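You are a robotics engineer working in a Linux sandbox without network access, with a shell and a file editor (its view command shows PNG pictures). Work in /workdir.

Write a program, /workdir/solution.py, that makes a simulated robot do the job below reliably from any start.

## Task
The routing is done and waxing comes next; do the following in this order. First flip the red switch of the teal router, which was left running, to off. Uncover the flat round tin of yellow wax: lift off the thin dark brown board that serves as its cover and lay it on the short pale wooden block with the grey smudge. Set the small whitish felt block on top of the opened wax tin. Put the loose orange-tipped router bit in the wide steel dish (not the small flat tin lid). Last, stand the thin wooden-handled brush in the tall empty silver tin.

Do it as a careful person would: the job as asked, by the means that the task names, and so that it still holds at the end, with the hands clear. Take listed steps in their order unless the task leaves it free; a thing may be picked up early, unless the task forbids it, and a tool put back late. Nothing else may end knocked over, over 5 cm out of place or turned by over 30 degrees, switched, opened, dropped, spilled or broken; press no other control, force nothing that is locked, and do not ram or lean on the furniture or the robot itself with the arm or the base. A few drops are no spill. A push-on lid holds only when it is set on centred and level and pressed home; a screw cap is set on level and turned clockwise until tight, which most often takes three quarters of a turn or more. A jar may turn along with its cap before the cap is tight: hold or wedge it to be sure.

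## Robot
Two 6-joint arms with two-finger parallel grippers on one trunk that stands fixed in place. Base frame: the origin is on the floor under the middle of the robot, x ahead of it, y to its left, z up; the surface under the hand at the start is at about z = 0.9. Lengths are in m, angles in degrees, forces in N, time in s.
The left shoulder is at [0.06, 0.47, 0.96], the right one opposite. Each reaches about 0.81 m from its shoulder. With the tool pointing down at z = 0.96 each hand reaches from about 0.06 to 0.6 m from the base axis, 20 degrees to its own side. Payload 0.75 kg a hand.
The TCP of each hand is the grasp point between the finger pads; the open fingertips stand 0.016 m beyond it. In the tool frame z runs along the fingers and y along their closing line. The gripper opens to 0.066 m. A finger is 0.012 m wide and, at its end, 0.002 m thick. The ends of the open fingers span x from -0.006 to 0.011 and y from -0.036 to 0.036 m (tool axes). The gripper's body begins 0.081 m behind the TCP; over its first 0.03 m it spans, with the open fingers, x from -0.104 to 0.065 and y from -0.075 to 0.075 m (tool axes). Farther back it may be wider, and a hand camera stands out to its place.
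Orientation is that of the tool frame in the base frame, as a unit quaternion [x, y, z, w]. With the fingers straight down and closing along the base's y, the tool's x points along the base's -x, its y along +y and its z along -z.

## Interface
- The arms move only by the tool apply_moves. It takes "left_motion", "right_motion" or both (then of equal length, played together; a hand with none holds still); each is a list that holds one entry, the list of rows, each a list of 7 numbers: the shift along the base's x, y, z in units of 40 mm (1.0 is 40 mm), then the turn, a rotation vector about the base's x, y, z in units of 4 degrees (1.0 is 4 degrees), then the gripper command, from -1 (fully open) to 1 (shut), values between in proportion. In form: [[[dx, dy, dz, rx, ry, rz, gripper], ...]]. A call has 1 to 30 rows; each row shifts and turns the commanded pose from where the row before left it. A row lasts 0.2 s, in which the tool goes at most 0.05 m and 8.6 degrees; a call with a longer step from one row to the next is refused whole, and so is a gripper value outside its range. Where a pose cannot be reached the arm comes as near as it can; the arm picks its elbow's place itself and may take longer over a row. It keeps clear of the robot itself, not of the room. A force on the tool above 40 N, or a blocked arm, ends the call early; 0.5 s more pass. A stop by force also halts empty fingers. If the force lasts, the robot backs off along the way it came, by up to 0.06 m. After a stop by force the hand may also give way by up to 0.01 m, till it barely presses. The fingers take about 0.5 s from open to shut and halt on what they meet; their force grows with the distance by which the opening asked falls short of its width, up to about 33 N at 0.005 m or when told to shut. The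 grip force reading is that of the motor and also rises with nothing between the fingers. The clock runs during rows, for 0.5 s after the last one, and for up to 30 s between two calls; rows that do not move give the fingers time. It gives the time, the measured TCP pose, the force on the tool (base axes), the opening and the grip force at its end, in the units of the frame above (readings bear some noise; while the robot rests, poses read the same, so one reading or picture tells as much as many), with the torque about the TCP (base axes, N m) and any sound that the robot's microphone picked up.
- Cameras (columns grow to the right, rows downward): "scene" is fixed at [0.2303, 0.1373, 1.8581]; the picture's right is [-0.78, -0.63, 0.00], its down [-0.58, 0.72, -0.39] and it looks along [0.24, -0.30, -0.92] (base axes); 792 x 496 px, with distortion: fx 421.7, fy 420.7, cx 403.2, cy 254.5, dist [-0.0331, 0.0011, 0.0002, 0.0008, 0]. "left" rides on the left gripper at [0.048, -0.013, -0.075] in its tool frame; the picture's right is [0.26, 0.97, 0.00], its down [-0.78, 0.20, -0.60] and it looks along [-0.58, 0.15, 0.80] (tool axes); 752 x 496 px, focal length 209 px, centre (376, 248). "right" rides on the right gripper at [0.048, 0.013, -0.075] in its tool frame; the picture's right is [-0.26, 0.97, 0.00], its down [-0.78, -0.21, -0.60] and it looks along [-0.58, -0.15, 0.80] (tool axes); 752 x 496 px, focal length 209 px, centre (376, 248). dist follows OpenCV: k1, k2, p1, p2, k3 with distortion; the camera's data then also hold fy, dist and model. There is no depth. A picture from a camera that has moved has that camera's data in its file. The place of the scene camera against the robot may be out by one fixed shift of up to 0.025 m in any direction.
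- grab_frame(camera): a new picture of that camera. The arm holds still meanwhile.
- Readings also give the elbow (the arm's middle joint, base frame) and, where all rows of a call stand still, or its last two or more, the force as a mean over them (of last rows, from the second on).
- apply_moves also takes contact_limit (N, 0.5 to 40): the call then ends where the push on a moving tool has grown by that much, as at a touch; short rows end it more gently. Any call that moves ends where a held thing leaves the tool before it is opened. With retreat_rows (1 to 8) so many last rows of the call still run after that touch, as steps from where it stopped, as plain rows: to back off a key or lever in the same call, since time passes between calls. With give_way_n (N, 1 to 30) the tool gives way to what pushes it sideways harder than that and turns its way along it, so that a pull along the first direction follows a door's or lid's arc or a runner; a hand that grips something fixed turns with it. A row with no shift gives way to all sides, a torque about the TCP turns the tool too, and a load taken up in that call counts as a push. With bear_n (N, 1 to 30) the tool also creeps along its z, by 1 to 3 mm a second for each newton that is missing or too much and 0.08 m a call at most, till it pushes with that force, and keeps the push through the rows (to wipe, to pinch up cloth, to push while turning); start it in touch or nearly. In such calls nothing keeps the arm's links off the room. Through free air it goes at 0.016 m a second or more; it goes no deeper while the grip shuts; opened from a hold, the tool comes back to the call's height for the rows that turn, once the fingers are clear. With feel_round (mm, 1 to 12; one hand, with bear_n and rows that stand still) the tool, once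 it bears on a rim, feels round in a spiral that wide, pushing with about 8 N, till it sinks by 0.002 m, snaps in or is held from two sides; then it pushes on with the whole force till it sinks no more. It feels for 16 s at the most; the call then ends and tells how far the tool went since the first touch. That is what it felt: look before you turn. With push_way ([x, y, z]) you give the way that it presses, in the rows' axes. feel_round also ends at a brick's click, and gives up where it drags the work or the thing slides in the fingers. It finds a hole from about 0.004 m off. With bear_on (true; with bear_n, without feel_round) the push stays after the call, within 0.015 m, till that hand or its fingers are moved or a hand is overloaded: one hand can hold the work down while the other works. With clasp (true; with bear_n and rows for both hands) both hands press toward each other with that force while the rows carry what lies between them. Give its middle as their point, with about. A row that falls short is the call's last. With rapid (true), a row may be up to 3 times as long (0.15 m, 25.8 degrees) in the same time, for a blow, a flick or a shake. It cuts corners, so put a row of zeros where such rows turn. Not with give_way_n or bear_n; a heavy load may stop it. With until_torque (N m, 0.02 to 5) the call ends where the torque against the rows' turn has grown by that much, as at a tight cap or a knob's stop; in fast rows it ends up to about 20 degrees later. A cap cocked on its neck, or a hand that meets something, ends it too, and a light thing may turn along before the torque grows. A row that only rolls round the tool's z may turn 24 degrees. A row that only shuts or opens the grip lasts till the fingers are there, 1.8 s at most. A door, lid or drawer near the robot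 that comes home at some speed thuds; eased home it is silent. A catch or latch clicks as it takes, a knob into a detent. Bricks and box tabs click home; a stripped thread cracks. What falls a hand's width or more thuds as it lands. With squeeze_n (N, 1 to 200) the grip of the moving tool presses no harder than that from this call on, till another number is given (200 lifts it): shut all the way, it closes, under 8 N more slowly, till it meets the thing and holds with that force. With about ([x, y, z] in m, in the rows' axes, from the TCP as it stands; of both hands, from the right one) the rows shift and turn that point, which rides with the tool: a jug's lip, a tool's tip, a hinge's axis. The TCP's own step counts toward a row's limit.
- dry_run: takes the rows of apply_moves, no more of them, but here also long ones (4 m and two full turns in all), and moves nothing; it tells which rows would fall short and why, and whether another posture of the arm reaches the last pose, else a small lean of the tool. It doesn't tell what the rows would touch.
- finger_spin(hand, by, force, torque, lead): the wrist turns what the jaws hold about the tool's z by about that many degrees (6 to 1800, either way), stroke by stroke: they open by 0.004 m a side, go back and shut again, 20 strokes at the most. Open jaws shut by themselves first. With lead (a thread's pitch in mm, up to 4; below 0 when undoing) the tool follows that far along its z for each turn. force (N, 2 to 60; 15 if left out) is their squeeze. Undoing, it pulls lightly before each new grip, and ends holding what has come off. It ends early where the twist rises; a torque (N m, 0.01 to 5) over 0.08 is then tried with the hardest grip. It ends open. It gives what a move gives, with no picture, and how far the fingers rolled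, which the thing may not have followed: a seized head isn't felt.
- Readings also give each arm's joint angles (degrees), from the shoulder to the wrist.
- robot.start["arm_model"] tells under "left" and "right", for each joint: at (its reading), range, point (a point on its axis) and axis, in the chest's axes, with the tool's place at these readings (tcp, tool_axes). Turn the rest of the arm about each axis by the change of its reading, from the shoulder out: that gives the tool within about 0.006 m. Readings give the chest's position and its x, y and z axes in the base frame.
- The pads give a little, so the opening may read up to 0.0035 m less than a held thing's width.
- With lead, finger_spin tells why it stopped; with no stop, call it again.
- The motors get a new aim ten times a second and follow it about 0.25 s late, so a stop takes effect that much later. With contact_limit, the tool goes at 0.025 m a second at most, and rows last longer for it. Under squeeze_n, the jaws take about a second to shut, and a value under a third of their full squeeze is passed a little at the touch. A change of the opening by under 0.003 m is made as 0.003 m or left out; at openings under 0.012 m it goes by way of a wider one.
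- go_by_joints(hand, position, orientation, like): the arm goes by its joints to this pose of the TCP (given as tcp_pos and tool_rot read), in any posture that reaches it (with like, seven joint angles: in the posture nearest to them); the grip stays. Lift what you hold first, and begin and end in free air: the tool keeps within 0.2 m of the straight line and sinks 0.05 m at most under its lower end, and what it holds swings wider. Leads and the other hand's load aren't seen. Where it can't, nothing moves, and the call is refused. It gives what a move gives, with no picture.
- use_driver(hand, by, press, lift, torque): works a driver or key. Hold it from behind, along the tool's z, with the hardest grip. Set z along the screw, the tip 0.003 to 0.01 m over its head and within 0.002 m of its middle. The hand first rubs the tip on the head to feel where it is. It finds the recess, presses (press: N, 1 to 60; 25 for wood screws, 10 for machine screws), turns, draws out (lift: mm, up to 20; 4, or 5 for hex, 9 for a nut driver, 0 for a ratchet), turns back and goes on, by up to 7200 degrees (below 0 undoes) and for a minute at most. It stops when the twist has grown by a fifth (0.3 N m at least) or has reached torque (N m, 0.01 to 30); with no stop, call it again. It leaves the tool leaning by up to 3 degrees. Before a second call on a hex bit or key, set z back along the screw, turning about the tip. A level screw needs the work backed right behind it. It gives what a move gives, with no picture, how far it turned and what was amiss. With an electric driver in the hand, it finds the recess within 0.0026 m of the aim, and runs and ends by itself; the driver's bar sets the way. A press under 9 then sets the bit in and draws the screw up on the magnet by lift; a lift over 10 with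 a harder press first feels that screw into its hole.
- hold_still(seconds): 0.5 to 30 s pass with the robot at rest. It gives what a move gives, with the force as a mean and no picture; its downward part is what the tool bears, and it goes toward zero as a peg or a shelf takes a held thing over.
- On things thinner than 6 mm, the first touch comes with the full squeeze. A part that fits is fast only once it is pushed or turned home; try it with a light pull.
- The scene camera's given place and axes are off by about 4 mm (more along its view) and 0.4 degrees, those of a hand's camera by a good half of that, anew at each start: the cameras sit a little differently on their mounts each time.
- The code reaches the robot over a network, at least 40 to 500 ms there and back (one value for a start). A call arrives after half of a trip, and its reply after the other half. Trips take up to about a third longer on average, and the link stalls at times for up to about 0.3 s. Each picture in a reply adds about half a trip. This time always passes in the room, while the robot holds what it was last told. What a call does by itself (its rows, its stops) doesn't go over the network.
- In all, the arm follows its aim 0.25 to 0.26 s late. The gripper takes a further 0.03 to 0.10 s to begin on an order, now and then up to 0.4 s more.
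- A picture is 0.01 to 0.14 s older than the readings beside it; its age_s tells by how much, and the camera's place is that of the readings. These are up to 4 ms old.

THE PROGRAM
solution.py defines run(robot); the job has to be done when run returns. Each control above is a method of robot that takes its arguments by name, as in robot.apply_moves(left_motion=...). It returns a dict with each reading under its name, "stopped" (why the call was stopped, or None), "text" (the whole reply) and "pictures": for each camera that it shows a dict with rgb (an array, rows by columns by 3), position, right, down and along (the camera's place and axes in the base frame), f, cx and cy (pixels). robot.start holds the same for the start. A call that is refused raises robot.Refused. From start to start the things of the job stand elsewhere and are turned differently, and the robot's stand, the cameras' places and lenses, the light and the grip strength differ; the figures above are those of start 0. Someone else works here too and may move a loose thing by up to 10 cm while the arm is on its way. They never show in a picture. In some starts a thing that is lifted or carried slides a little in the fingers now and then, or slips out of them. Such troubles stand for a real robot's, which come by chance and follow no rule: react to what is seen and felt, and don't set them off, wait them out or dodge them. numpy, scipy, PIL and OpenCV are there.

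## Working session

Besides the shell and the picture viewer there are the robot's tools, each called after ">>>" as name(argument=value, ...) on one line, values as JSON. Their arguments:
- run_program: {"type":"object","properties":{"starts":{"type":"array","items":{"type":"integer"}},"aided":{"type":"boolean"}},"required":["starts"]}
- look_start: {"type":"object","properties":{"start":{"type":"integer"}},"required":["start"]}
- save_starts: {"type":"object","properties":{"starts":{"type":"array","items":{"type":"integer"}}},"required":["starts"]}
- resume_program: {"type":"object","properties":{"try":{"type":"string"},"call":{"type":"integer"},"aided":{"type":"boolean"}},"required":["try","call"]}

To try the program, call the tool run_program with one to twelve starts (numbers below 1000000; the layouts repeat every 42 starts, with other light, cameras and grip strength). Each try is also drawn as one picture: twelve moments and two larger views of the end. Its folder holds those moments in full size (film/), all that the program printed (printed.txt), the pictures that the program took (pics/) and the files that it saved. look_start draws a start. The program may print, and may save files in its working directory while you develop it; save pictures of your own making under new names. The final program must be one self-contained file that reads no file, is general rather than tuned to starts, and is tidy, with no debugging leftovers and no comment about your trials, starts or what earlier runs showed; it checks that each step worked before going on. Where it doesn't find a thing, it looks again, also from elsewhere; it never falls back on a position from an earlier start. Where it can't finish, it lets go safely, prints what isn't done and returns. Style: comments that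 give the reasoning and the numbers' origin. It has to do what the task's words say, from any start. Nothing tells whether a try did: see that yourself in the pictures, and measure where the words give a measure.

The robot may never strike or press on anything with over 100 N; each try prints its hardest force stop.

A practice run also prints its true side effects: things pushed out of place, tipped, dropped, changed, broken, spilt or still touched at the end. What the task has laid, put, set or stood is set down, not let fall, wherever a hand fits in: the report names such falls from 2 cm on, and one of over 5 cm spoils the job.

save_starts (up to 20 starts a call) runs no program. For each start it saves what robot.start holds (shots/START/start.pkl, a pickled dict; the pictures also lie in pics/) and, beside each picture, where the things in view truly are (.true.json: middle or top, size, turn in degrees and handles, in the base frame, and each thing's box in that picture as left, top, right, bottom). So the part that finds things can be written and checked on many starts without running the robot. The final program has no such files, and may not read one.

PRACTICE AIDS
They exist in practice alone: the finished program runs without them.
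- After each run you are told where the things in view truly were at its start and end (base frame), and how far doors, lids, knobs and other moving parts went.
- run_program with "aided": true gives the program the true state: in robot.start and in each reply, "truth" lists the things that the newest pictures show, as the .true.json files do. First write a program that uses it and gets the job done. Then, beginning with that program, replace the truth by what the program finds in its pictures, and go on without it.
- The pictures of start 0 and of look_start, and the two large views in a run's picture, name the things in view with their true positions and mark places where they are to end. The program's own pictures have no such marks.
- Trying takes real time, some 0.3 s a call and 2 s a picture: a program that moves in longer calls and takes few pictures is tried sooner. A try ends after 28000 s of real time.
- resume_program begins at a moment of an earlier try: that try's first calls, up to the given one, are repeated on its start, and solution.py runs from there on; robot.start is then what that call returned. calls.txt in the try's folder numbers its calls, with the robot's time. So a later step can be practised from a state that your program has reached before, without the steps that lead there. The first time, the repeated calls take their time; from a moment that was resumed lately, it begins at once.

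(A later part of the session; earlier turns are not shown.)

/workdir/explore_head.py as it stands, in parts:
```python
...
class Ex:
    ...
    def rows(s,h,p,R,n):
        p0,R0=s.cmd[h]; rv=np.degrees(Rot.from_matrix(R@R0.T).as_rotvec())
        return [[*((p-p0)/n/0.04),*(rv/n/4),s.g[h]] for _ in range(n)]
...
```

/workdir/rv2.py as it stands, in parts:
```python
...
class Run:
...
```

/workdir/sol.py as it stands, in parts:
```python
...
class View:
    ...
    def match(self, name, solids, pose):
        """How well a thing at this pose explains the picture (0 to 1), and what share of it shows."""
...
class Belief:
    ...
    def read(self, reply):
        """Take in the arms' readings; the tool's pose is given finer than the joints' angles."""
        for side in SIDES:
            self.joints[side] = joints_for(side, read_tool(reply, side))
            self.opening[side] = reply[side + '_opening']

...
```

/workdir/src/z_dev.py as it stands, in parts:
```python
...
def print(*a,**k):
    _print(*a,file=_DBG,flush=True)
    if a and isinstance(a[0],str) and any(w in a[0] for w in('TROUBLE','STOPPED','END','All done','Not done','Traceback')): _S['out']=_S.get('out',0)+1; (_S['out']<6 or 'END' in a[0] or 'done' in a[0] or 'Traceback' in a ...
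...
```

```bash
cd /workdir && cat src/a_geometry.py src/b_shapes.py; cat d dd; cat rv2.py
```

```text
"""Switch the router off, open the wax tin, and put felt, router bit and brush in their places.

Every thing is a rigid shape model. One Kalman filter (Belief) fits the models' edges to the
pictures, and so learns where the things are, how the cameras sit and how far the joints'
readings are off. The Planner tries many grasps, set-downs and ways against these models and
takes the one with the most room. Each step ends with a look, and is done again if it failed.
Lengths are in metres, angles in radians, poses are 4 x 4 matrices (or stacks of them).
"""
import copy
import itertools
from collections import Counter, namedtuple

import cv2
import numpy as np
from scipy import ndimage
from scipy.spatial import ConvexHull
from scipy.spatial.transform import Rotation

BENCH = 0.9             # height of the bench top, from the robot's description
DEG = np.pi / 180
inv = np.linalg.inv


# ---------------------------------------------------------------- poses

def shift(x=0.0, y=0.0, z=0.0):
    offset = np.stack(np.broadcast_arrays(x, y, z), -1)
    pose = np.tile(np.eye(4), offset.shape[:-1] + (1, 1))
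    pose[..., :3, 3] = offset
    return pose


def turn(axis, angle):
    i, j = {'x': (1, 2), 'y': (2, 0), 'z': (0, 1)}[axis]
    pose = np.tile(np.eye(4), np.shape(angle) + (1, 1))
    pose[..., i, i] = pose[..., j, j] = np.cos(angle)
    pose[..., j, i], pose[..., i, j] = np.sin(angle), -np.sin(angle)
    return pose


def pose_of(position, axes):
    pose = shift(*np.moveaxis(position, -1, 0))
    pose[..., :3, :3] = axes
    return pose


def bend(pose, step):
    """The pose shifted and turned about its own origin by a step (shift, rotation vector), or by each of many."""
    return pose_of(pose[:3, 3] + step[..., :3], Rotation.from_rotvec(step[..., 3:]).as_matrix() @ pose[:3, :3])


def step_between(a, b):
    """The step, in base axes, that bends pose a into pose b."""
    turned = Rotation.from_matrix(b[..., :3, :3] @ np.swapaxes(a[..., :3, :3], -1, -2))
    return np.concatenate([(b - a)[..., :3, 3], turned.as_rotvec()], -1)


def apart(a, b):
    """How far two poses differ, counting a turn by what it does to a point 0.05 m out."""
    return length((b - a)[..., :3, 3]) + 0.05 * np.sqrt(((b - a)[..., :3, :3] ** 2).sum((-1, -2)) / 2)


def rotate(pose, vectors):
    return vectors @ np.swapaxes(pose[..., :3, :3], -1, -2)


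def place(pose, points):
    return rotate(pose, points) + pose[..., None, :3, 3]


def dot(a, b):
    return np.einsum('...i,...i', a, b)


def length(vectors):
    return np.sqrt(dot(vectors, vectors))


def unit(vectors):
    return vectors / (length(vectors)[..., None] + 1e-12)


def combinations(*choices):
    """Every combination of the choices, as one flat array per choice."""
    return [grid.ravel() for grid in np.meshgrid(*choices, indexing='ij')]


# ---------------------------------------------------------------- arm kinematics

# Link lengths and the crank of the upper arm, worked out from robot.start["arm_model"].
UPPER_ARM, FOREARM, HAND, CRANK = 0.30585, 0.3, 0.1998, 11.227 * DEG
SIDES = {'left': -1, 'right': 1}        # the left arm's rolling joints count the other way
# The joints' ranges, less room for the readings' error. The wrist also stays short of in line, where
# a small step of the tool asks for a large one of the joints. And the elbow stays well bent: friction
# reads as up to 22 N over the sine of its bend, which stops the arm (40 N) in free air at 44 degrees.
LOWEST = np.array([-120, -95, 47, -160, 14, -166]) * DEG
HIGHEST = np.array([120, 64, 165, 160, 118, 166]) * DEG


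def shoulder(side):
    return np.array([0.06, -0.47 * SIDES[side], 0.96])


def links(side, joints):
    """Poses of the upper arm, the forearm and the tool."""
    s, q = SIDES[side], np.moveaxis(joints, -1, 0)
    upper = shift(*shoulder(side)) @ turn('z', s * q[0]) @ turn('y', q[1] + CRANK)
    fore = upper @ shift(z=UPPER_ARM) @ turn('y', q[2] - CRANK)
    wrist = fore @ shift(z=FOREARM) @ turn('z', s * q[3]) @ turn('y', q[4]) @ turn('z', s * q[5])
    return upper, fore, wrist @ shift(z=HAND)


def tool_at(side, joints):
    return links(side, joints)[2]


def joints_for(side, tool):
    """Joints (elbow up, wrist bent forward) for a tool pose; too far comes out as a straight elbow."""
    s = SIDES[side]
    wrist = tool[..., :3, 3] - HAND * tool[..., :3, 2] - shoulder(side)
    reach = np.clip(length(wrist), 0.05, UPPER_ARM + FOREARM - 1e-6)
    azimuth = np.arctan2(wrist[..., 1], wrist[..., 0])
    polar = np.arctan2(length(wrist[..., :2]), wrist[..., 2])
    upper = polar - np.arccos((UPPER_ARM ** 2 + reach ** 2 - FOREARM ** 2) / (2 * UPPER_ARM * reach))
    fore = polar + np.arccos((FOREARM ** 2 + reach ** 2 - UPPER_ARM ** 2) / (2 * FOREARM * reach))
    m = turn('y', -fore) @ turn('z', -azimuth) @ tool
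    return np.stack([s * azimuth, upper - CRANK, fore - upper + CRANK,
                     s * np.arctan2(m[..., 1, 2], m[..., 0, 2]), np.arccos(np.clip(m[..., 2, 2], -1, 1)),
                     s * np.arctan2(m[..., 2, 1], -m[..., 2, 0])], -1)


def pointing(azimuth, tilt, roll=0.0):
    """Tool axes with the fingers leaning by tilt from straight down towards the azimuth."""
    return turn('z', azimuth) @ turn('y', np.pi - tilt) @ turn('z', roll)


# ---------------------------------------------------------------- shapes

class Solid:
    """A convex body, with sample points on its edges and faces.

    colour names its entry in COLOURS. outline tells which edges show in a picture: 'all', only the
    'silhouette' (dark or rounded bodies), the 'rims' of a cup's mouth and floor, or None (a rough
    stand-in that only takes up room). A hollow solid is a cup, open at its top.
    """

    def __init__(self, corners, colour=None, outline=None, hollow=False):
        self.corners = corners = np.array(corners, float)
        self.colour, self.outline, self.hollow = colour, outline, hollow
        hull = ConvexHull(corners)
        self.planes = np.unique(hull.equations.round(7), axis=0)
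        self.centre = (corners.min(0) + corners.max(0)) / 2
        self.radius = length(corners - self.centre).max()
        edges, faces = [], []
        for i, triangle in enumerate(hull.simplices):
            normal = hull.equations[i, :3]
            for k, j in enumerate(hull.neighbors[i]):
                a, b = corners[np.delete(triangle, k)]
                if j > i and normal @ hull.equations[j, :3] < 0.9999:
                    n = max(1, round(length(b - a) / 0.004))
                    edges += [[a + (b - a) * (t + 0.5) / n, unit(b - a), normal, hull.equations[j, :3]]
                              for t in range(n)]
            a, b, c = corners[triangle]
            n = int(max(length(b - a), length(c - a), length(c - b)) / 0.004) + 1
            u, v = combinations(np.arange(n + 1) / n, np.arange(n + 1) / n)
            points = (a + np.outer(u, b - a) + np.outer(v, c - a))[u + v < 1.0001]
            faces.append(np.c_[points, np.tile(normal, (len(points), 1))])
        self.edges = np.array(edges)            # point, tangent, and the two faces' normals
        self.faces = np.vstack(faces)           # point and normal
        # Spots for judging the colour keep away from the faces' rims, where pixels are mixed.
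        points, normals = np.split(self.faces[::len(self.faces) // 400 + 1], 2, axis=1)
        outward = points - self.centre
        self.spots = points - 0.25 * (outward - normals * dot(outward, normals)[:, None]), normals

    def skin(self, spacing):
        """The corners, and further points on the surface about this far apart."""
        points = np.vstack([self.corners, self.edges[:, 0], self.faces[:, :3]])
        firsts = np.unique(np.floor(points / spacing + 1e-3), axis=0, return_index=True)[1]
        return points[np.union1d(firsts, range(len(self.corners)))]

    def distance(self, points, filled=False):
        """Distance to the surface (of a cup as if filled, if so asked), negative inside; too small near an edge."""
        beyond = points @ self.planes[:, :3].T + self.planes[:, 3]
        if filled or not self.hollow:
            return beyond.max(-1)
        wall = beyond[..., np.abs(self.planes[:, 2]) < 0.9].max(-1)
        return np.hypot(wall, np.maximum(points[..., 2] - self.corners[:, 2].max(), 0)) - 0.002

    def colour_at(self, pose):
        """Felt turns yellow on the wax, whose top is 0.03 m up. Lower down, yellow is the brush's handle."""
        return 'waxed felt' if self.colour == 'felt' and pose[2, 3] > BENCH + 0.036 else self.colour

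    def surface_over(self, points, up):
        """Where lines from points inside, going this way, come out."""
        rising = self.planes[self.planes[:, :3] @ up > 0.01]
        return points + np.outer((-(points @ rising[:, :3].T + rising[:, 3]) / (rising[:, :3] @ up)).min(1), up)

    def hides(self, eye, points):
        """Which points have this body between them and the eye."""
        rays = points - eye
        to_centre = self.centre - eye
        along = np.clip(rays @ to_centre / length(rays) ** 2, 0, 1)
        near = length(rays * along[:, None] - to_centre) < self.radius
        slope = rays[near] @ self.planes[:, :3].T + 1e-12
        at = -(self.planes[:, :3] @ eye + self.planes[:, 3]) / slope
        entry, leave = np.where(slope < 0, at, -np.inf), np.where(slope > 0, at, np.inf).min(1)
        end = 1 - 0.002 / length(rays[near])    # a point does not hide behind its own surface
        hidden = (entry.max(1) < np.minimum(leave, end)) & (leave > 0)
        if self.hollow:
            hidden &= (self.planes[entry.argmax(1), 2] < 0.9) | (leave < end)
        near[near] = hidden
        return near


def box(x, y, z, **kind):
    """A box from its spans; a single number is a span that far to both sides."""
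    spans = [(-s, s) if np.isscalar(s) else s for s in (x, y, z)]
    return Solid(list(itertools.product(*spans)), **kind)


def lathe(profile, pose=np.eye(4), facets=24, **kind):
    """A body of revolution about z from its (radius, z) profile."""
    angles = np.arange(facets) * 2 * np.pi / facets
    rings = [np.c_[r * np.cos(angles), r * np.sin(angles), np.full(facets, z)] for r, z in profile]
    return Solid(place(pose, np.vstack(rings)), **kind)


def knob(y):
    return lathe([(0.011, -0.02), (0.0205, -0.008), (0.0205, 0.008), (0.011, 0.02)],
                 shift(0, y, 0.085) @ turn('x', 90 * DEG), 12, colour='black', outline='silhouette')


def paddle(angle):
    """The router's switch: it swings 24 degrees up (on) or down (off) about a pivot in the housing."""
    corners = box((-0.022, 0), 0.008, 0.003).corners
    return Solid(place(shift(-0.036, 0, 0.135) @ turn('y', angle), corners), 'red', 'silhouette')


PADDLE_ON, PADDLE_OFF = paddle(24 * DEG), paddle(-24 * DEG)

# The things' sizes, measured in calibrated close-ups. The origin is in the middle of each thing;
# the router's is under its base, with x pointing away from the switch.
SHAPES = {
    'router': [box(0.05, 0.033, (0.176, 0.222), colour='black', outline='silhouette'),      # battery
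               box(0.041, 0.041, (0, 0.008), outline='silhouette'),                         # base
               knob(0.08), knob(-0.08),
               box(0.008, 0.062, (0.077, 0.093)),                                           # knobs' stems
               box(0.034, 0.038, (0.008, 0.098)),                                           # posts, gearbox
               lathe([(0.036, 0.09), (0.036, 0.168)], facets=12),                           # motor
               box(0.047, 0.032, (0.168, 0.176)),                                           # collar
               PADDLE_ON],
    'board': [box(0.07, 0.025, 0.006, colour='walnut', outline='all')],
    'wax tin': [lathe([(0.042, -0.015), (0.042, 0.015)], facets=32, colour='wax', outline='all')],
    'block': [box(0.08, 0.029, 0.01, colour='maple', outline='all')],
    'dish': [lathe([(0.064, -0.01), (0.074, 0.021)], facets=48, colour='steel', outline='rims', hollow=True),
             lathe([(0.064, -0.021), (0.064, -0.01)])],                                     # its thick floor
    'tall tin': [lathe([(0.034, -0.0425), (0.034, 0.0425)], facets=32, colour='tin', outline='all', hollow=True)],
    'bit': [lathe([(0.009, 0.012), (0.009, 0.03)], facets=16, colour='orange', outline='silhouette'),
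            lathe([(0.0032, -0.03), (0.0032, 0.012)], facets=8, outline='silhouette')],
    'brush': [box((-0.086, 0.041), 0.0062, 0.0035, colour='beech', outline='silhouette'),
              box((0.041, 0.063), 0.0072, 0.004, colour='steel', outline='silhouette'),
              box((0.063, 0.086), 0.007, 0.0035, colour='bristle', outline='silhouette')],
    'felt': [box(0.0325, 0.0225, 0.01, colour='felt', outline='all')],
}
# With the brush in it, the tall tin's bright inside takes on the wood's tint.
FILLED_TIN = [Solid(SHAPES['tall tin'][0].corners, 'filled tin', 'all', hollow=True)]
SKINS = {name: np.vstack([solid.skin(0.012) for solid in solids]) for name, solids in SHAPES.items()}

# The gripper in tool axes: the spans given in the robot's description, split up by what pictures show.
TIP, PAD_X, WIDEST = 0.016, 0.0025, 0.066       # fingertips' z, middle of the pads, full opening
PALM = [box(0.022, 0.075, (-0.1, -0.077)),                      # rail
        box((-0.062, 0.022), 0.024, (-0.135, -0.09)),           # motor
        box((-0.105, -0.06), 0.023, (-0.132, -0.085)),          # housing opposite the camera
        box(0.03, 0.03, (-0.23, -0.135))]                       # wrist
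CAMERA_BODY = box((0.022, 0.065), 0.026, (-0.1, -0.074))
FINGERS = {s: Solid([(x, s * y, z) for xs, thick, z in [((-0.004, 0.009), 0.002, TIP), ((-0.027, 0.029), 0.028, -0.05),
                                                       ((-0.022, 0.022), 0.03, -0.077)]
                     for x in xs for y in (0, thick)]) for s in (-1, 1)}
LINKS = [lathe([(0.045, 0), (0.045, UPPER_ARM)], facets=8), lathe([(0.04, -0.03), (0.035, FOREARM)], facets=8)]
PALM_SKIN = np.vstack([solid.skin(0.022) for solid in PALM + [CAMERA_BODY]])
FINGER_SKINS = {s: solid.skin(0.011) for s, solid in FINGERS.items()}
FOREARM_SKIN = LINKS[1].skin(0.04)
# A finger's outline as its own camera sees it (outer ridge, tip, inner edge), fitted to pictures.
FINGER_OUTLINE = np.array([[0.0178, 0.0237, -0.0334], [0.0075, 0.001, 0.0181],
                           [-0.0024, 0.0004, 0.0167], [-0.0254, 0.0066, -0.0495]])


def finger_edges(opening):
    """Points and tangents along both fingers' outlines."""
    lines = [(a + t * (b - a) + [0, opening / 2, 0], unit(b - a)) for a, b, count in
             zip(FINGER_OUTLINE, FINGER_OUTLINE[1:], (14, 3, 14)) for t in (np.arange(count) + 0.7) / (count + 0.7)]
    return np.vstack([lines, np.multiply(lines, [1, -1, 1])]).transpose(1, 0, 2)


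def gripper_skin(opening):
    return np.vstack([skin + [0, s * opening / 2, 0] for s, skin in FINGER_SKINS.items()] + [PALM_SKIN])


#!/bin/bash
r=$(ls -d /workdir/runs/$(printf %03d $((10#${1%.*})))_start${1#*.})
awk -v a=$2 -v b=$3 '$1+0>=a && $1+0<=b' $r/dbg.txt | grep -v " route " | cut -c1-${4:-190}
#!/bin/bash
# dd run.start a b keep-name : dbg lines with only that thing's matches
./d $1 $2 $3 400 | python3 -c "
import sys,re
for l in sys.stdin:
    for n in ['board','wax tin','block','dish','tall tin','felt','router','brush','bit']:
        if n not in '$4': l=re.sub(n+r'[?!]* [0-9./]+ mv[0-9]+ e(\[[^]]*\])? ?','',l)
    l=re.sub(r' F \[.*','',re.sub(r' +',' ',l))
    print(l.rstrip()[:150])"
"""rv2.py run n1,n2,.. [redo] [crop name] : draw belief after those looks"""
import sys,pickle,glob,json,time
from sol import *
from PIL import Image
np.set_printoptions(precision=2,suppress=True,linewidth=220)
TN={'router':'plunge router','board':'walnut scrap','wax tin':'open wax tin','block':'maple offcut','dish':'steel parts dish','tall tin':'brush tin','bit':'widest router bit','brush':'glue brush','felt':'hard felt block'}
def rundir(r): return r if '/' in r else glob.glob('runs/%03d_start%s'%(int(r.split('.')[0]),r.split('.')[1]))[0]
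class Run:
    def __init__(s,r):
        s.dir=rundir(r); s.log=pickle.load(open(s.dir+'/log.pkl','rb'))
        s.calls={e[1]:e for e in s.log if e[0]=='call'}; s.obs={e[1]:e for e in s.log if e[0]=='obs'}
        s.files=dict(zip([n for n,e in s.calls.items() if e[2]=='grab_frame'],[f for f in sorted(glob.glob(s.dir+'/pics/*.png'),key=lambda f:int(f.split('/')[-1].split('_')[0])) if '/000_' not in f]))
    def pic(s,n):
        (c,p),=s.calls[n][4]['pictures'].items(); p=dict(p); p['rgb']=np.array(Image.open(s.files[n]).convert('RGB')); return p
    def truth(s,n): return {x['name']:x for x in s.calls[n][4].get('truth',[])}
    def belief(s,n,after=True):
        B=Belief(s.calls[0][4]); d=copy.deepcopy(s.obs[n][7 if after else 3]); off=d.pop('off'); B.__dict__.update(d)
        B.__dict__.setdefault('bench_colour',{})
        if d.get('filled'): B.shapes['tall tin']=FILLED_TIN
        if off: B.shapes['router'][-1]=PADDLE_OFF
        return B
    def view(s,n,redo=False):
        _,_,cam,_,wanted,ev,seen,_=s.obs[n]; p=s.pic(n); B=s.belief(n,not redo)
        if redo: v,seen=B.observe(cam,p,wanted,ev)
        else: c=cam if cam=='scene' else cam+' camera'; v=View(p,c,B.where(c),B.blockers(c))
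        return B,v,p,seen
def draw(B,view,pic,seen=(),sc=1,gain=1):
    im=cv2.resize(np.ascontiguousarray(np.clip(255*(pic['rgb'][:,:,::-1]/255.)**(1/gain),0,255).astype(np.uint8)),None,fx=sc,fy=sc,interpolation=cv2.INTER_CUBIC)
    for n in B.things():
        P,T,sh=view.outline(n,B.shapes[n],B.where(n))
        col=(0,0,255) if n in B.missing else (0,255,0) if n in seen else (0,255,255)
        for q in view.pixels(place(B.where(n),P))*sc: cv2.circle(im,(int(q[0]),int(q[1])),1 if sc>1 else 0,col,-1)
    return im
if __name__=='__main__':
    ims=[]; redo='redo' in sys.argv; crop=sys.argv[sys.argv.index('crop')+1] if 'crop' in sys.argv else None
    for a in sys.argv[1].split('+'):
        r,ns=a.split(':'); R=Run(r)
        for n in map(int,ns.split(',')):
            B,v,p,seen=R.view(n,redo); sc=2 if crop else 1; im=draw(B,v,p,seen,sc,1.3)
            if crop:
                pt=place(B.where('router'),np.array([[-.045,0,.135]])) if crop=='switch' else B.where(crop)[None,:3,3]
                c=np.clip(v.pixels(pt)[0]*sc,200,v.size*sc-200).astype(int); im=im[c[1]-200:c[1]+200,c[0]-200:c[0]+200].copy()
            else: im=cv2.resize(im,(640,int(640*im.shape[0]/im.shape[1])),interpolation=cv2.INTER_AREA); im=cv2.copyMakeBorder(im,0,423-im.shape[0],0,0,0)
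            cv2.putText(im,f'{r}:{n}',(4,16),0,.55,(255,255,255),1); ims.append(im)
    nc=min(len(ims),3 if crop else 2)
    while len(ims)%nc: ims.append(ims[0]*0)
    cv2.imwrite('v/a.png',np.vstack([np.hstack(ims[i:i+nc]) for i in range(0,len(ims),nc)]))
```

```bash
cd /workdir && ls runs | tail -30; ./dd 021.228 90 175 brush | head -120
```

```text
018_start208
018_start209
018_start40
018_start41
019_start210
019_start211
019_start212
019_start213
019_start214
019_start215
019_start216
019_start217
019_start218
019_start219
019_start220
019_start221
020_start215
020_start221
021_start222
021_start223
021_start224
021_start225
021_start226
021_start227
021_start228
021_start229
021_start230
021_start231
021_start232
021_start233
 90 t212 look right 0.1s
 93 reach x3 miss 4.2 [2. 1.4 2.8]
 94 shut 16.1
 95 reach x1 miss 1.1 [ 0.5 -0.4 -0.4]
 96 reach x1 miss 5.1 [-3.7 -2. -1.6]
 97 t221 look right 0.4s
 97 leave right cost 1.9 az -105 tilt 25 q [ 31 23 86 -17 90 -41] into dish leg [ 0 0 62] 0.0s
 99 t226 look right 0.4s
 99 leave right cost 2.1 az -105 tilt 26 q [ 32 23 85 -18 92 -41] into dish leg [ 0 0 62] 0.0s
101 t228 look right 0.4s
101 leave right cost 1.8 az -105 tilt 26 q [ 32 23 85 -18 92 -41] into dish leg [ 0 0 62] 0.0s
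101 reach x0 miss 2.0 [-0.8 -0.5 1.1] F
102 reach x1 miss 1.5 [-0.1 -0.1 -1. ]
103 t232 look right 0.4s
104 reach x1 miss 3.4 [-1.8 2.5 0.9]
106 reach x1 miss 2.0 [ 0.4 -0.9 1.3]
108 t238 look right 0.2s
110 t244 look scene 1.4s brush 0.83/1.0 mv0 e[ 1 -3 0]
110 pick brush NOWHERE 1.8s
110 pick brush right cost 1.0 az 28 tilt 32 q [ 61 37 69 -23 49 -135] into bench leg [ 0 0 62] 0.5s
113 t257 look right 0.2s brush 0.78/1.0 mv2 e[ 2 -4 0]
113 pick brush NOWHERE 1.8s
113 pick brush right cost 1.1 az 28 tilt 32 q [ 61 36 69 -22 49 -136] into bench leg [ 0 0 62] 0.3s
115 reach x1 miss 2.7 [-1.2 -0.7 -2. ]
116 t263 look right 0.2s brush 0.75/1.0 mv1 e[ 2 -5 0]
119 reach x3 miss 1.1 [0.7 0.5 0.1]
120 shut 13.0
121 reach x1 miss 2.0 [-1.2 -0.2 -1.1]
122 reach x1 miss 1.4 [ 0.4 -0.7 -0.7]
123 t272 look right 0.2s brush 0.77/0.4 mv2 e[ 2 -3 0]
123 leave NOWHERE 0.0s
123 leave right cost 0.4 az -30 tilt 33 q [ 51 18 100 -38 61 -81] into bench leg [ 0 0 62] 0.0s
125 t276 look right 0.2s brush 0.75/0.4 mv3 e[ 0 -6 2]
125 leave NOWHERE 0.0s
125 leave right cost 0.4 az -29 tilt 33 q [ 51 18 100 -38 61 -81] into bench leg [ 0 0 62] 0.0s
126 reach x1 miss 3.6 [-1.8 0.9 -2.5]
127 reach x1 miss 2.2 [-1. 0.5 1.7]
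128 t280 look right 0.2s brush 0.74/0.4 mv2 e[ 0 -6 2]
129 reach x1 miss 3.1 [-1. 0.2 2.8]
131 reach x1 miss 3.8 [-0.8 -2.7 -2. ]
133 t286 look right 0.2s brush 0.76/1.0 mv6 e[ 1 -7 1]
136 t295 look scene 1.3s brush 0.75/1.0 mv3 e[ 0 -6 1]
136 pick brush right cost 3.3 az -102 tilt 17 q [ 39 33 70 -11 90 -111] into tall tin leg [ 0 0 62] 0.7s
139 t304 look right 0.2s brush 0.82/1.0 mv2 e[ 0 -6 1]
139 pick brush right cost 3.3 az -99 tilt 16 q [ 39 33 71 -11 88 -111] into tall tin leg [ 0 0 62] 0.3s
141 reach x1 miss 1.2 [ 0.5 -0.9 0.4]
142 t308 look right 0.2s brush 0.83/1.0 mv1 e[-1 -6 0]
145 reach x3 miss 9.6 [-0.3 2.9 8.1]
145 TROUBLE the fingers did not get round the brush
146 reach x1 miss 30.7 [ -0.3 -7.3 -26.7]
150 t325 look scene 1.4s brush 0.75/1.0 mv1 e[ 0 -5 1]
150 pick brush right cost 3.2 az -128 tilt 14 q [ 38 32 71 -3 90 -112] into tall tin leg [ 0 0 62] 0.6s
153 t335 look right 0.2s brush 0.81/1.0 mv2 e[-1 -7 0]
153 pick brush right cost 3.1 az -128 tilt 14 q [ 38 32 72 -3 89 -112] into tall tin leg [ 0 0 62] 0.3s
156 reach x2 miss 4.2 [-2.2 -0.4 -3.3]
157 t340 look right 0.2s brush 0.82/1.0 mv2 e[-1 -8 0]
160 reach x3 miss 7.0 [0.2 1. 6.2]
160 TROUBLE the fingers did not get round the brush
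161 reach x1 miss 18.6 [ -0.1 -2. -16.9]
165 t356 look scene 1.3s brush 0.76/1.0 mv2 e[ 0 -6 0]
165 pick brush right cost 3.2 az -127 tilt 13 q [ 38 32 72 -3 89 -112] into tall tin leg [ 0 0 62] 0.5s
168 t366 look right 0.2s brush 0.82/1.0 mv2 e[-1 -7 -1]
168 pick brush right cost 3.0 az -128 tilt 13 q [ 38 31 73 -3 88 -112] into tall tin leg [ 0 0 62] 0.2s
171 reach x2 miss 5.1 [-1.4 -0.9 -4.4]
172 t370 look right 0.2s brush 0.83/1.0 mv1 e[-1 -8 -1]
175 reach x3 miss 7.2 [0.2 1.9 6.5]
175 TROUBLE the fingers did not get round the brush
```

```bash
cd /workdir && export OMP_NUM_THREADS=1 && cat > cc.py <<'EOF'
import sys
from rv2 import *
R=Run(sys.argv[1]); a,b=int(sys.argv[2]),int(sys.argv[3])
for n in range(a,b+1):
    e=R.calls[n]; r=e[4]
    if e[2]=='apply_moves':
        (k,(rows,)),=e[3].items(); side=k.split('_')[0]; rows=np.array(rows)
        prev=R.calls[n-1][4]
        print(n,side,len(rows),'cmd',(rows[:,:3].sum(0)*40).round(1),'got',((np.array(r[side+'_tcp_pos'])-prev[side+'_tcp_pos'])*1e3).round(1),'g',rows[-1,6].round(2),'F',r[side+'_contact_force'],'op',r[side+'_opening'],(r['stopped'] or '')[:40])
    else: print(n,e[2],e[3])
EOF
python3 cc.py 021.228 140 147; python3 cc.py 021.228 155 162; ./dd 021.229 130 200 brush | head -50
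```

```text
155 right 5 cmd [-12.4  -8.5 -22.5] got [-11.9  -6.6 -36.2] g -0.27 F [19.8, 16.2, 2.2] op 0.0419 
156 right 3 cmd [  3.4  -2.3 -15.5] got [ 0.1 -1.1 -4.5] g -0.27 F [4.1, 4.3, 2.0] op 0.0419 
157 grab_frame {'camera': 'right'}
131 t280 look right 0.2s brush 0.79/1.0 mv2 e[-2 -3 0]
131 pick brush NOWHERE 2.2s
131 pick brush right cost 2.0 az 70 tilt 32 q [ 54 39 64 12 46 158] into bench leg [50 0 17] 0.4s
134 reach x2 miss 2.4 [1.3 0.4 1.4]
135 t288 look right 0.1s brush 0.78/1.0 mv1 e[-1 -4 0]
136 reach x1 miss 1.9 [-0.8 -0.2 -1.7]
137 shut 12.7
138 reach x1 miss 4.5 [-2.5 -0.6 -3.3]
139 reach x1 miss 1.1 [0.4 0.2 0.8]
140 t296 look right 0.1s brush 0.77/0.5 mv2 e[-1 -4 1]
140 leave NOWHERE 0.0s
140 leave right cost 0.4 az 150 tilt 32 q [ 4 25 90 17 93 30] into bench leg [ 0 0 62] 0.0s
143 t307 look right 0.2s brush 0.72/0.5 mv4 e[-3 -7 0]
143 leave NOWHERE 0.0s
143 leave right cost 0.5 az 149 tilt 31 q [ 4 24 90 17 92 30] into bench leg [ 0 0 62] 0.0s
144 reach x1 miss 2.1 [ 0.7 -0.6 -1.3]
145 reach x1 miss 1.0 [-0.4 -0.3 -0.4]
146 t312 look right 0.1s brush 0.70/0.5 mv2 e[-3 -6 -1]
147 reach x1 miss 2.6 [-0.4 -1.2 2. ]
149 reach x1 miss 7.9 [-0.9 -4.9 -4.5]
151 t320 look right 0.2s brush 0.75/1.0 mv7 e[-4 -6 1]
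153 t324 look scene 1.3s brush 0.76/1.0 mv2 e[-4 -7 1]
153 pick brush right cost 0.6 az -19 tilt 18 q [ 20 -1 123 -16 46 60] into tall tin leg [ 0 0 62] 0.2s
155 t330 look right 0.2s brush 0.79/1.0 mv2 e[-3 -6 1]
155 pick brush right cost 0.6 az -14 tilt 18 q [ 20 -2 123 -14 44 59] into tall tin leg [ 0 0 62] 0.2s
157 reach x1 miss 2.1 [-0.7 1.7 0.3]
158 t334 look right 0.1s brush 0.76/1.0 mv2 e[-3 -6 1]
161 reach x3 miss 3.4 [-0.4 0.1 3.1]
164 reach x1 miss 7.2 [-2.9 -4.6 -2.8]
167 t350 look scene 1.3s brush 0.74/1.0 mv3 e[-3 -7 1]
167 pick brush right cost 0.7 az -10 tilt 18 q [ 19 -2 124 -13 43 57] into tall tin leg [ 0 0 62] 0.2s
169 t356 look right 0.2s brush 0.80/1.0 mv2 e[-3 -6 0]
169 pick brush right cost 0.6 az -8 tilt 19 q [ 18 -3 124 -12 42 57] into tall tin leg [ 0 0 62] 0.2s
171 reach x1 miss 2.5 [-0.8 0.2 1.8]
172 t360 look right 0.1s brush 0.76/1.0 mv1 e[-3 -6 1]
176 reach x1 miss 2.4 [ 0.3 -0.7 -1.9]
179 t373 look scene 1.3s brush 0.75/1.0 mv1 e[-3 -7 1]
179 pick brush right cost 0.7 az -13 tilt 26 q [ 22 -5 129 -25 36 72] into tall tin leg [ 0 0 62] 0.2s
181 t379 look right 0.2s brush 0.78/1.0 mv2 e[-2 -7 0]
181 pick brush right cost 0.8 az -12 tilt 26 q [ 22 -5 129 -25 36 71] into tall tin leg [ 0 0 62] 0.2s
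183 reach x1 miss 1.7 [-0.7 0.6 1.1]
184 t383 look right 0.1s brush 0.75/1.0 mv1 e[-2 -7 0]
187 reach x3 miss 6.3 [2. 0.3 5.3]
190 reach x1 miss 8.3 [-3.4 -4.5 -4. ]
193 t399 look scene 1.3s brush 0.75/1.0 mv3 e[-4 -7 0]
193 pick brush right cost 0.6 az -1 tilt 19 q [ 17 -4 126 -9 40 53] into tall tin leg [ 0 0 62] 0.2s
195 t404 look right 0.2s brush 0.80/1.0 mv1 e[-4 -6 0]
195 pick brush right cost 0.5 az 0 tilt 20 q [ 16 -4 126 -9 39 53] into tall tin leg [ 0 0 62] 0.2s
197 reach x1 miss 2.3 [ 0.7 -1.4 1.5]
198 t409 look right 0.1s brush 0.77/1.0 mv2 e[-2 -7 0]Traceback (most recent call last):
  File "/workdir/cc.py", line 9, in <module>
    print(n,side,len(rows),'cmd',(rows[:,:3].sum(0)*40).round(1),'got',((np.array(r[side+'_tcp_pos'])-prev[side+'_tcp_pos'])*1e3).round(1),'g',rows[-1,6].round(2),'F',r[side+'_contact_force'],'op',r[side+'_opening'],(r['stopped'] or '')[:40])
                                                                                                      ~~~~^^^^^^^^^^^^^^^^^
KeyError: 'right_tcp_pos'
Traceback (most recent call last):
  File "/workdir/cc.py", line 9, in <module>
    print(n,side,len(rows),'cmd',(rows[:,:3].sum(0)*40).round(1),'got',((np.array(r[side+'_tcp_pos'])-prev[side+'_tcp_pos'])*1e3).round(1),'g',rows[-1,6].round(2),'F',r[side+'_contact_force'],'op',r[side+'_opening'],(r['stopped'] or '')[:40])
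                                                                                                      ~~~~^^^^^^^^^^^^^^^^^
KeyError: 'right_tcp_pos'
```

```bash
cd /workdir && export OMP_NUM_THREADS=1 && cat > cc.py <<'EOF'
import sys
from rv2 import *
R=Run(sys.argv[1]); a,b=int(sys.argv[2]),int(sys.argv[3])
for n in range(a,b+1):
    e=R.calls[n]; r=e[4]
    if e[2]=='apply_moves':
        (k,(rows,)),=e[3].items(); side=k.split('_')[0]; rows=np.array(rows)
        m=n-1
        while side+'_tcp_pos' not in R.calls[m][4]: m-=1
        prev=R.calls[m][4]
        print(n,side,len(rows),'cmd',(rows[:,:3].sum(0)*40).round(1),'got',((np.array(r[side+'_tcp_pos'])-prev[side+'_tcp_pos'])*1e3).round(1),'z %.4f'%r[side+'_tcp_pos'][2],'g',rows[-1,6].round(2),'F',r[side+'_contact_force'],'op',r[side+'_opening'],(r['stopped'] or '')[:40])
    else: print(n,e[2],e[3])
EOF
python3 cc.py 021.228 140 147; python3 cc.py 021.228 157 162; python3 cc.py 021.229 157 164;  python3 cc.py 021.229 171 176;python3 cc.py 021.229 183 190; python3 cc.py 021.229 133 139
```

```text
140 right 2 cmd [0. 0. 0.] got [0.2 0.5 0.1] z 0.9800 g -0.27 F [-11.3, -10.5, -2.0] op 0.0419 
141 right 5 cmd [ -6.1 -12.5 -23. ] got [ -4.3 -10.3 -37.9] z 0.9421 g -0.27 F [14.1, 13.4, -0.2] op 0.0419 
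142 grab_frame {'camera': 'right'}
143 right 7 cmd [ -2.8  -7.3 -29.9] got [ -3.   -4.7 -20.9] z 0.9212 g -0.27 F [17.2, 15.9, 5.7] op 0.0419 
144 right 4 cmd [ -0.4  -4.  -28. ] got [ 0.3  0.1 -0.4] z 0.9208 g -0.27 F [-2.2, 3.0, 22.1] op 0.0408 
145 right 4 cmd [-0.9 -4.  -7.8] got [-0.1 -0.4  0.1] z 0.9209 g -0.27 F [-8.3, -2.8, 25.7] op 0.0416 
146 right 7 cmd [ 2.3 22.1 72.4] got [ 0.7 10.8 40.5] z 0.9614 g -0.27 F [-19.0, -17.4, -6.2] op 0.0419 
147 right 2 cmd [0. 0. 0.] got [-0.3  0.7  0.4] z 0.9618 g -1.0 F [-3.7, -4.7, 0.7] op 0.0658 
157 grab_frame {'camera': 'right'}
158 right 6 cmd [ -2.4  -5.8 -10.3] got [ -2.7  -5.7 -17.5] z 0.9192 g -0.27 F [17.2, 15.9, 2.1] op 0.0419 
159 right 4 cmd [ -0.9  -1.3 -26.2] got [ 0.4  0.1 -0.5] z 0.9187 g -0.27 F [1.6, 3.8, 18.9] op 0.0408 
160 right 3 cmd [-0.2 -0.9 -6.5] got [ 0.1  0.2 -0.2] z 0.9185 g -0.27 F [-11.6, -6.2, 19.9] op 0.0403 
161 right 7 cmd [ 9.5 16.  73.2] got [ 8.9 11.1 51.1] z 0.9696 g -0.27 F [-19.5, -16.7, -7.6] op 0.0419 
162 right 2 cmd [0. 0. 0.] got [0.  0.2 0.2] z 0.9698 g -1.0 F [-6.7, -6.2, -0.9] op 0.0658 
157 right 5 cmd [ 14.2  -2.1 -36.9] got [ 13.2   0.8 -36.8] z 0.9461 g -0.27 F [0.6, 1.4, 6.6] op 0.0419 
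158 grab_frame {'camera': 'right'}
159 right 7 cmd [  9.8  -4.6 -27.3] got [  9.5  -4.5 -24.6] z 0.9215 g -0.27 F [-2.2, 3.4, 14.3] op 0.0421 
160 right 3 cmd [ 0.9 -0.1 -3.5] got [ 0.3  0.1 -0.1] z 0.9214 g -0.27 F [-7.6, 2.8, 21.5] op 0.0426 
161 right 3 cmd [ 0.8 -0.7 -3.4] got [ 0.2 -0.1 -0.3] z 0.9211 g -0.27 F [-14.9, -0.7, 28.0] op 0.0428 
162 right 2 cmd [0. 0. 0.] got [2.9 2.  0.2] z 0.9213 g 1.0 F [1.6, 2.1, 1.3] op 0.0316 stopped in row 1 (right hand): the force
163 right 2 cmd [0. 0. 0.] got [0.2 1.7 1.7] z 0.9230 g -0.72 F [10.0, 5.3, 2.2] op 0.056 
164 right 7 cmd [-24.3   5.7  73.4] got [-26.5   0.4  62.9] z 0.9859 g -0.72 F [2.1, 1.2, -9.4] op 0.0567 
171 right 5 cmd [ 10.3  -4.5 -34.9] got [  9.2  -3.1 -33.2] z 0.9478 g -0.27 F [0.3, 0.5, 6.7] op 0.0417 
172 grab_frame {'camera': 'right'}
173 right 7 cmd [ 10.1  -1.9 -29.7] got [  9.7  -1.1 -25.6] z 0.9222 g -0.27 F [-5.3, 2.6, 22.6] op 0.0423 
174 right 3 cmd [ 1.2 -1.6 -4.4] got [ 0.3 -0.1 -0.1] z 0.9221 g -0.27 F [-10.6, 3.3, 32.3] op 0.0426 
175 right 3 cmd [ 3.8 -0.1 -1.3] got [-0.6 -0.1  1. ] z 0.9231 g -0.27 F [1.6, -1.0, 1.4] op 0.0417 stopped in row 3 (right hand): the force
176 right 7 cmd [-24.5   4.1  73.2] got [-23.7   2.5  63.8] z 0.9869 g -0.27 F [2.7, 0.9, -9.8] op 0.0417 
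183 right 5 cmd [ 18.8  -5.1 -31.6] got [ 18.   -3.4 -30.6] z 0.9448 g -0.27 F [0.4, 1.3, 6.4] op 0.0417 
184 grab_frame {'camera': 'right'}
185 right 7 cmd [ 13.3  -4.4 -27.1] got [ 12.   -4.3 -22.4] z 0.9224 g -0.27 F [-7.1, 1.9, 17.6] op 0.0421 
186 right 3 cmd [7.7 2.5 0.2] got [3.4 0.6 0.2] z 0.9226 g -0.27 F [-22.8, -3.4, 18.0] op 0.0421 
187 right 3 cmd [ -7.1  -2.  -11.8] got [ 0.7  0.  -0.4] z 0.9222 g -0.27 F [-14.8, 1.6, 32.8] op 0.0421 
188 right 2 cmd [0. 0. 0.] got [ 1.3  0.3 -0.3] z 0.9219 g 1.0 F [8.0, 6.3, 0.3] op 0.0307 stopped in row 1 (right hand): the force
189 right 2 cmd [0. 0. 0.] got [0.3 1.7 2.2] z 0.9241 g -0.69 F [2.2, 4.6, -0.4] op 0.0549 
190 right 7 cmd [-33.    8.   68.6] got [-36.1   2.7  57.4] z 0.9815 g -0.69 F [2.2, -0.3, -9.8] op 0.0559 
133 right 5 cmd [ 10.7  17.5 -30.5] got [  8.9  13.8 -30. ] z 0.9476 g -0.27 F [-11.9, -15.3, 0.2] op 0.042 
134 right 3 cmd [ 2.1  3.  -1. ] got [3.  3.7 0.5] z 0.9481 g -0.27 F [-11.6, -16.7, -1.7] op 0.042 
135 grab_frame {'camera': 'right'}
136 right 7 cmd [  3.4  13.6 -27.1] got [  4.   13.8 -28.3] z 0.9198 g -0.27 F [-11.3, -16.5, 1.7] op 0.042 
137 right 2 cmd [0. 0. 0.] got [0.8 1.5 0.8] z 0.9206 g 1.0 F [-1.5, -4.6, 4.7] op 0.0127 
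138 right 4 cmd [ 0.8 -3.3 40. ] got [-2.7 -1.8  9.6] z 0.9302 g 1.0 F [0.6, 1.5, -9.6] op 0.0127 
139 right 6 cmd [ 51.1  -0.2 -18. ] got [52.3  0.5  9.4] z 0.9396 g 1.0 F [-19.4, -20.9, -3.7] op 0.0127 
```

```bash
cd /workdir && export OMP_NUM_THREADS=1 && cat > fz.py <<'EOF'
import re,glob,numpy as np,collections
cats=collections.defaultdict(list)
for f in sorted(glob.glob('runs/0[12]*/dbg.txt')):
    L=open(f).read().split('\n'); cur=None
    for i,l in enumerate(L):
        m=re.match(r'\s*\d+ (pick|flip|drag) (\w*)',l)
        if m: cur=m.group(2) if m.group(1)=='pick' else m.group(1)
        m=re.match(r'\s*(\d+)   reach x(\d) miss ([\d.]+) \[(.*?)\] F \[(.*?)\]',l)
        if m:
            F=np.array(eval(m.group(5))); e=np.array(m.group(4).split(),float)
            nxt=L[i+1] if i+1<len(L) else ''
            if 'shut' in nxt or 'did not get round' in nxt: cats['final '+str(cur)].append((F[2],e[2],int(m.group(2)),f[5:-8],m.group(1)))
            elif 'look' in nxt: cats['before look'].append((F[2],e[2],int(m.group(2)),f[5:-8],m.group(1)))
for k,v in cats.items():
    a=np.array([x[:3] for x in v]); print(k,len(v),'Fz pct',np.percentile(a[:,0],[1,10,50,75,90,97,99,100]).round(1),'ez',np.percentile(a[:,1],[1,10,50,75,90,97,100]).round(1),'tries',np.bincount(a[:,2].astype(int)))
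print(sorted(cats['before look'])[-15:])
for k in cats:
    if k.startswith('final'): print(k,[(float(x[0]),float(x[1]),x[2],x[3]) for x in sorted(cats[k])[-14:]])
EOF
python3 fz.py
```

```text
before look 1627 Fz pct [-10.6  -9.5  -1.7   4.6   6.5   7.1   7.4  22.5] ez [-13.1  -2.9  -0.2   0.7   1.8   2.6   5.9] tries [   0 1348  278    1]
final board 96 Fz pct [-7.3 -1.6  5.9  6.5  6.9  7.4  7.6  9.2] ez [-1.4 -1.   0.   0.5  1.   1.2  1.4] tries [ 0 64 23  9]
final felt 108 Fz pct [-7.1 -3.4  1.4  5.9  7.1 11.2 12.4 16.2] ez [-2.  -1.   0.3  0.7  1.1  2.3  3.1] tries [ 0 62 23 23]
final bit 95 Fz pct [-7.7 -3.2 -0.5  1.1  4.5  6.5  6.8  7.8] ez [-2.7 -1.1  0.1  0.7  1.4  2.6  3.5] tries [ 0 38 31 26]
final brush 112 Fz pct [-4.1 -1.5  5.8  9.2 14.4 24.1 27.3 29.6] ez [-1.2 -0.2  0.7  1.4  3.2  6.3  8.1] tries [ 0 54 20 38]
[(np.float64(7.5), np.float64(-0.1), 1, '016_start53', '92'), (np.float64(7.5), np.float64(0.2), 1, '012_start11', '114'), (np.float64(7.5), np.float64(0.7), 1, '016_start74', '54'), (np.float64(7.6), np.float64(-1.2), 1, '012_start17', '81'), (np.float64(7.6), np.float64(-0.3), 1, '015_start39', '141'), (np.float64(7.6), np.float64(0.1), 1, '015_start39', '30'), (np.float64(7.6), np.float64(2.0), 1, '021_start231', '64'), (np.float64(7.7), np.float64(-0.1), 1, '016_start42', '142'), (np.float64(7.7), np.float64(0.5), 1, '013_start29', '101'), (np.float64(7.8), np.float64(0.2), 1, '015_start35', '87'), (np.float64(7.9), np.float64(-1.3), 1, '016_start44', '112'), (np.float64(8.0), np.float64(-2.7), 2, '014_start34', '71'), (np.float64(8.1), np.float64(-0.2), 1, '013_start25', '65'), (np.float64(8.1), np.float64(1.1), 1, '021_start222', '66'), (np.float64(22.5), np.float64(3.4), 2, '016_start44', '75')]
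final board [(6.8, 0.4, 1, '010_start22'), (6.8, 0.5, 1, '016_start64'), (6.9, -0.4, 1, '011_start3'), (6.9, 0.4, 1, '017_start93'), (6.9, 0.6, 1, '012_start12'), (6.9, 0.8, 1, '014_start34'), (6.9, 0.9, 1, '011_start13'), (7.1, 0.7, 1, '015_start39'), (7.2, 1.0, 1, '010_start32'), (7.3, 0.2, 1, '012_start20'), (7.4, -1.0, 1, '021_start230'), (7.4, 0.3, 1, '014_start33'), (7.5, 0.6, 1, '016_start47'), (9.2, -0.9, 2, '021_start224')]
final felt [(7.1, -0.1, 1, '012_start20'), (7.1, 0.3, 1, '014_start33'), (7.1, 0.9, 1, '021_start224'), (7.2, -0.4, 2, '016_start43'), (7.2, 0.6, 1, '017_start98'), (7.6, 0.0, 1, '021_start231'), (8.1, 0.7, 1, '013_start21'), (8.2, -0.1, 2, '014_start36'), (8.5, 1.0, 1, '010_start1'), (10.7, 0.9, 1, '010_start0'), (11.3, 1.4, 1, '010_start1'), (11.9, -0.3, 2, '021_start227'), (12.4, -0.3, 2, '010_start1'), (16.2, 0.6, 2, '010_start1')]
final bit [(3.1, 1.1, 1, '021_start223'), (3.3, -2.7, 3, '013_start28'), (3.6, -1.2, 2, '014_start36'), (3.9, -1.0, 2, '020_start221'), (4.9, 0.1, 1, '016_start46'), (5.1, -2.7, 3, '013_start24'), (5.2, 0.8, 1, '021_start225'), (5.3, 0.4, 1, '013_start7'), (5.4, -0.7, 1, '010_start26'), (6.2, -0.6, 1, '016_start42'), (6.5, -0.4, 1, '016_start44'), (6.7, -0.8, 1, '016_start47'), (6.7, -0.3, 2, '020_start215'), (7.8, 3.5, 3, '014_start30')]
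final brush [(13.0, 2.2, 3, '016_start60'), (13.9, 0.8, 1, '011_start3'), (14.5, 1.6, 3, '015_start38'), (15.2, 1.4, 1, '017_start99'), (17.3, 6.5, 3, '021_start228'), (17.6, 1.9, 3, '015_start38'), (19.1, 4.0, 3, '017_start86'), (19.9, 6.2, 3, '021_start228'), (20.6, 2.9, 3, '021_start227'), (21.3, 2.8, 3, '012_start19'), (25.5, 5.9, 3, '021_start228'), (25.7, 8.1, 3, '021_start228'), (27.5, 6.6, 3, '021_start228'), (29.6, 6.3, 3, '021_start228')]
```

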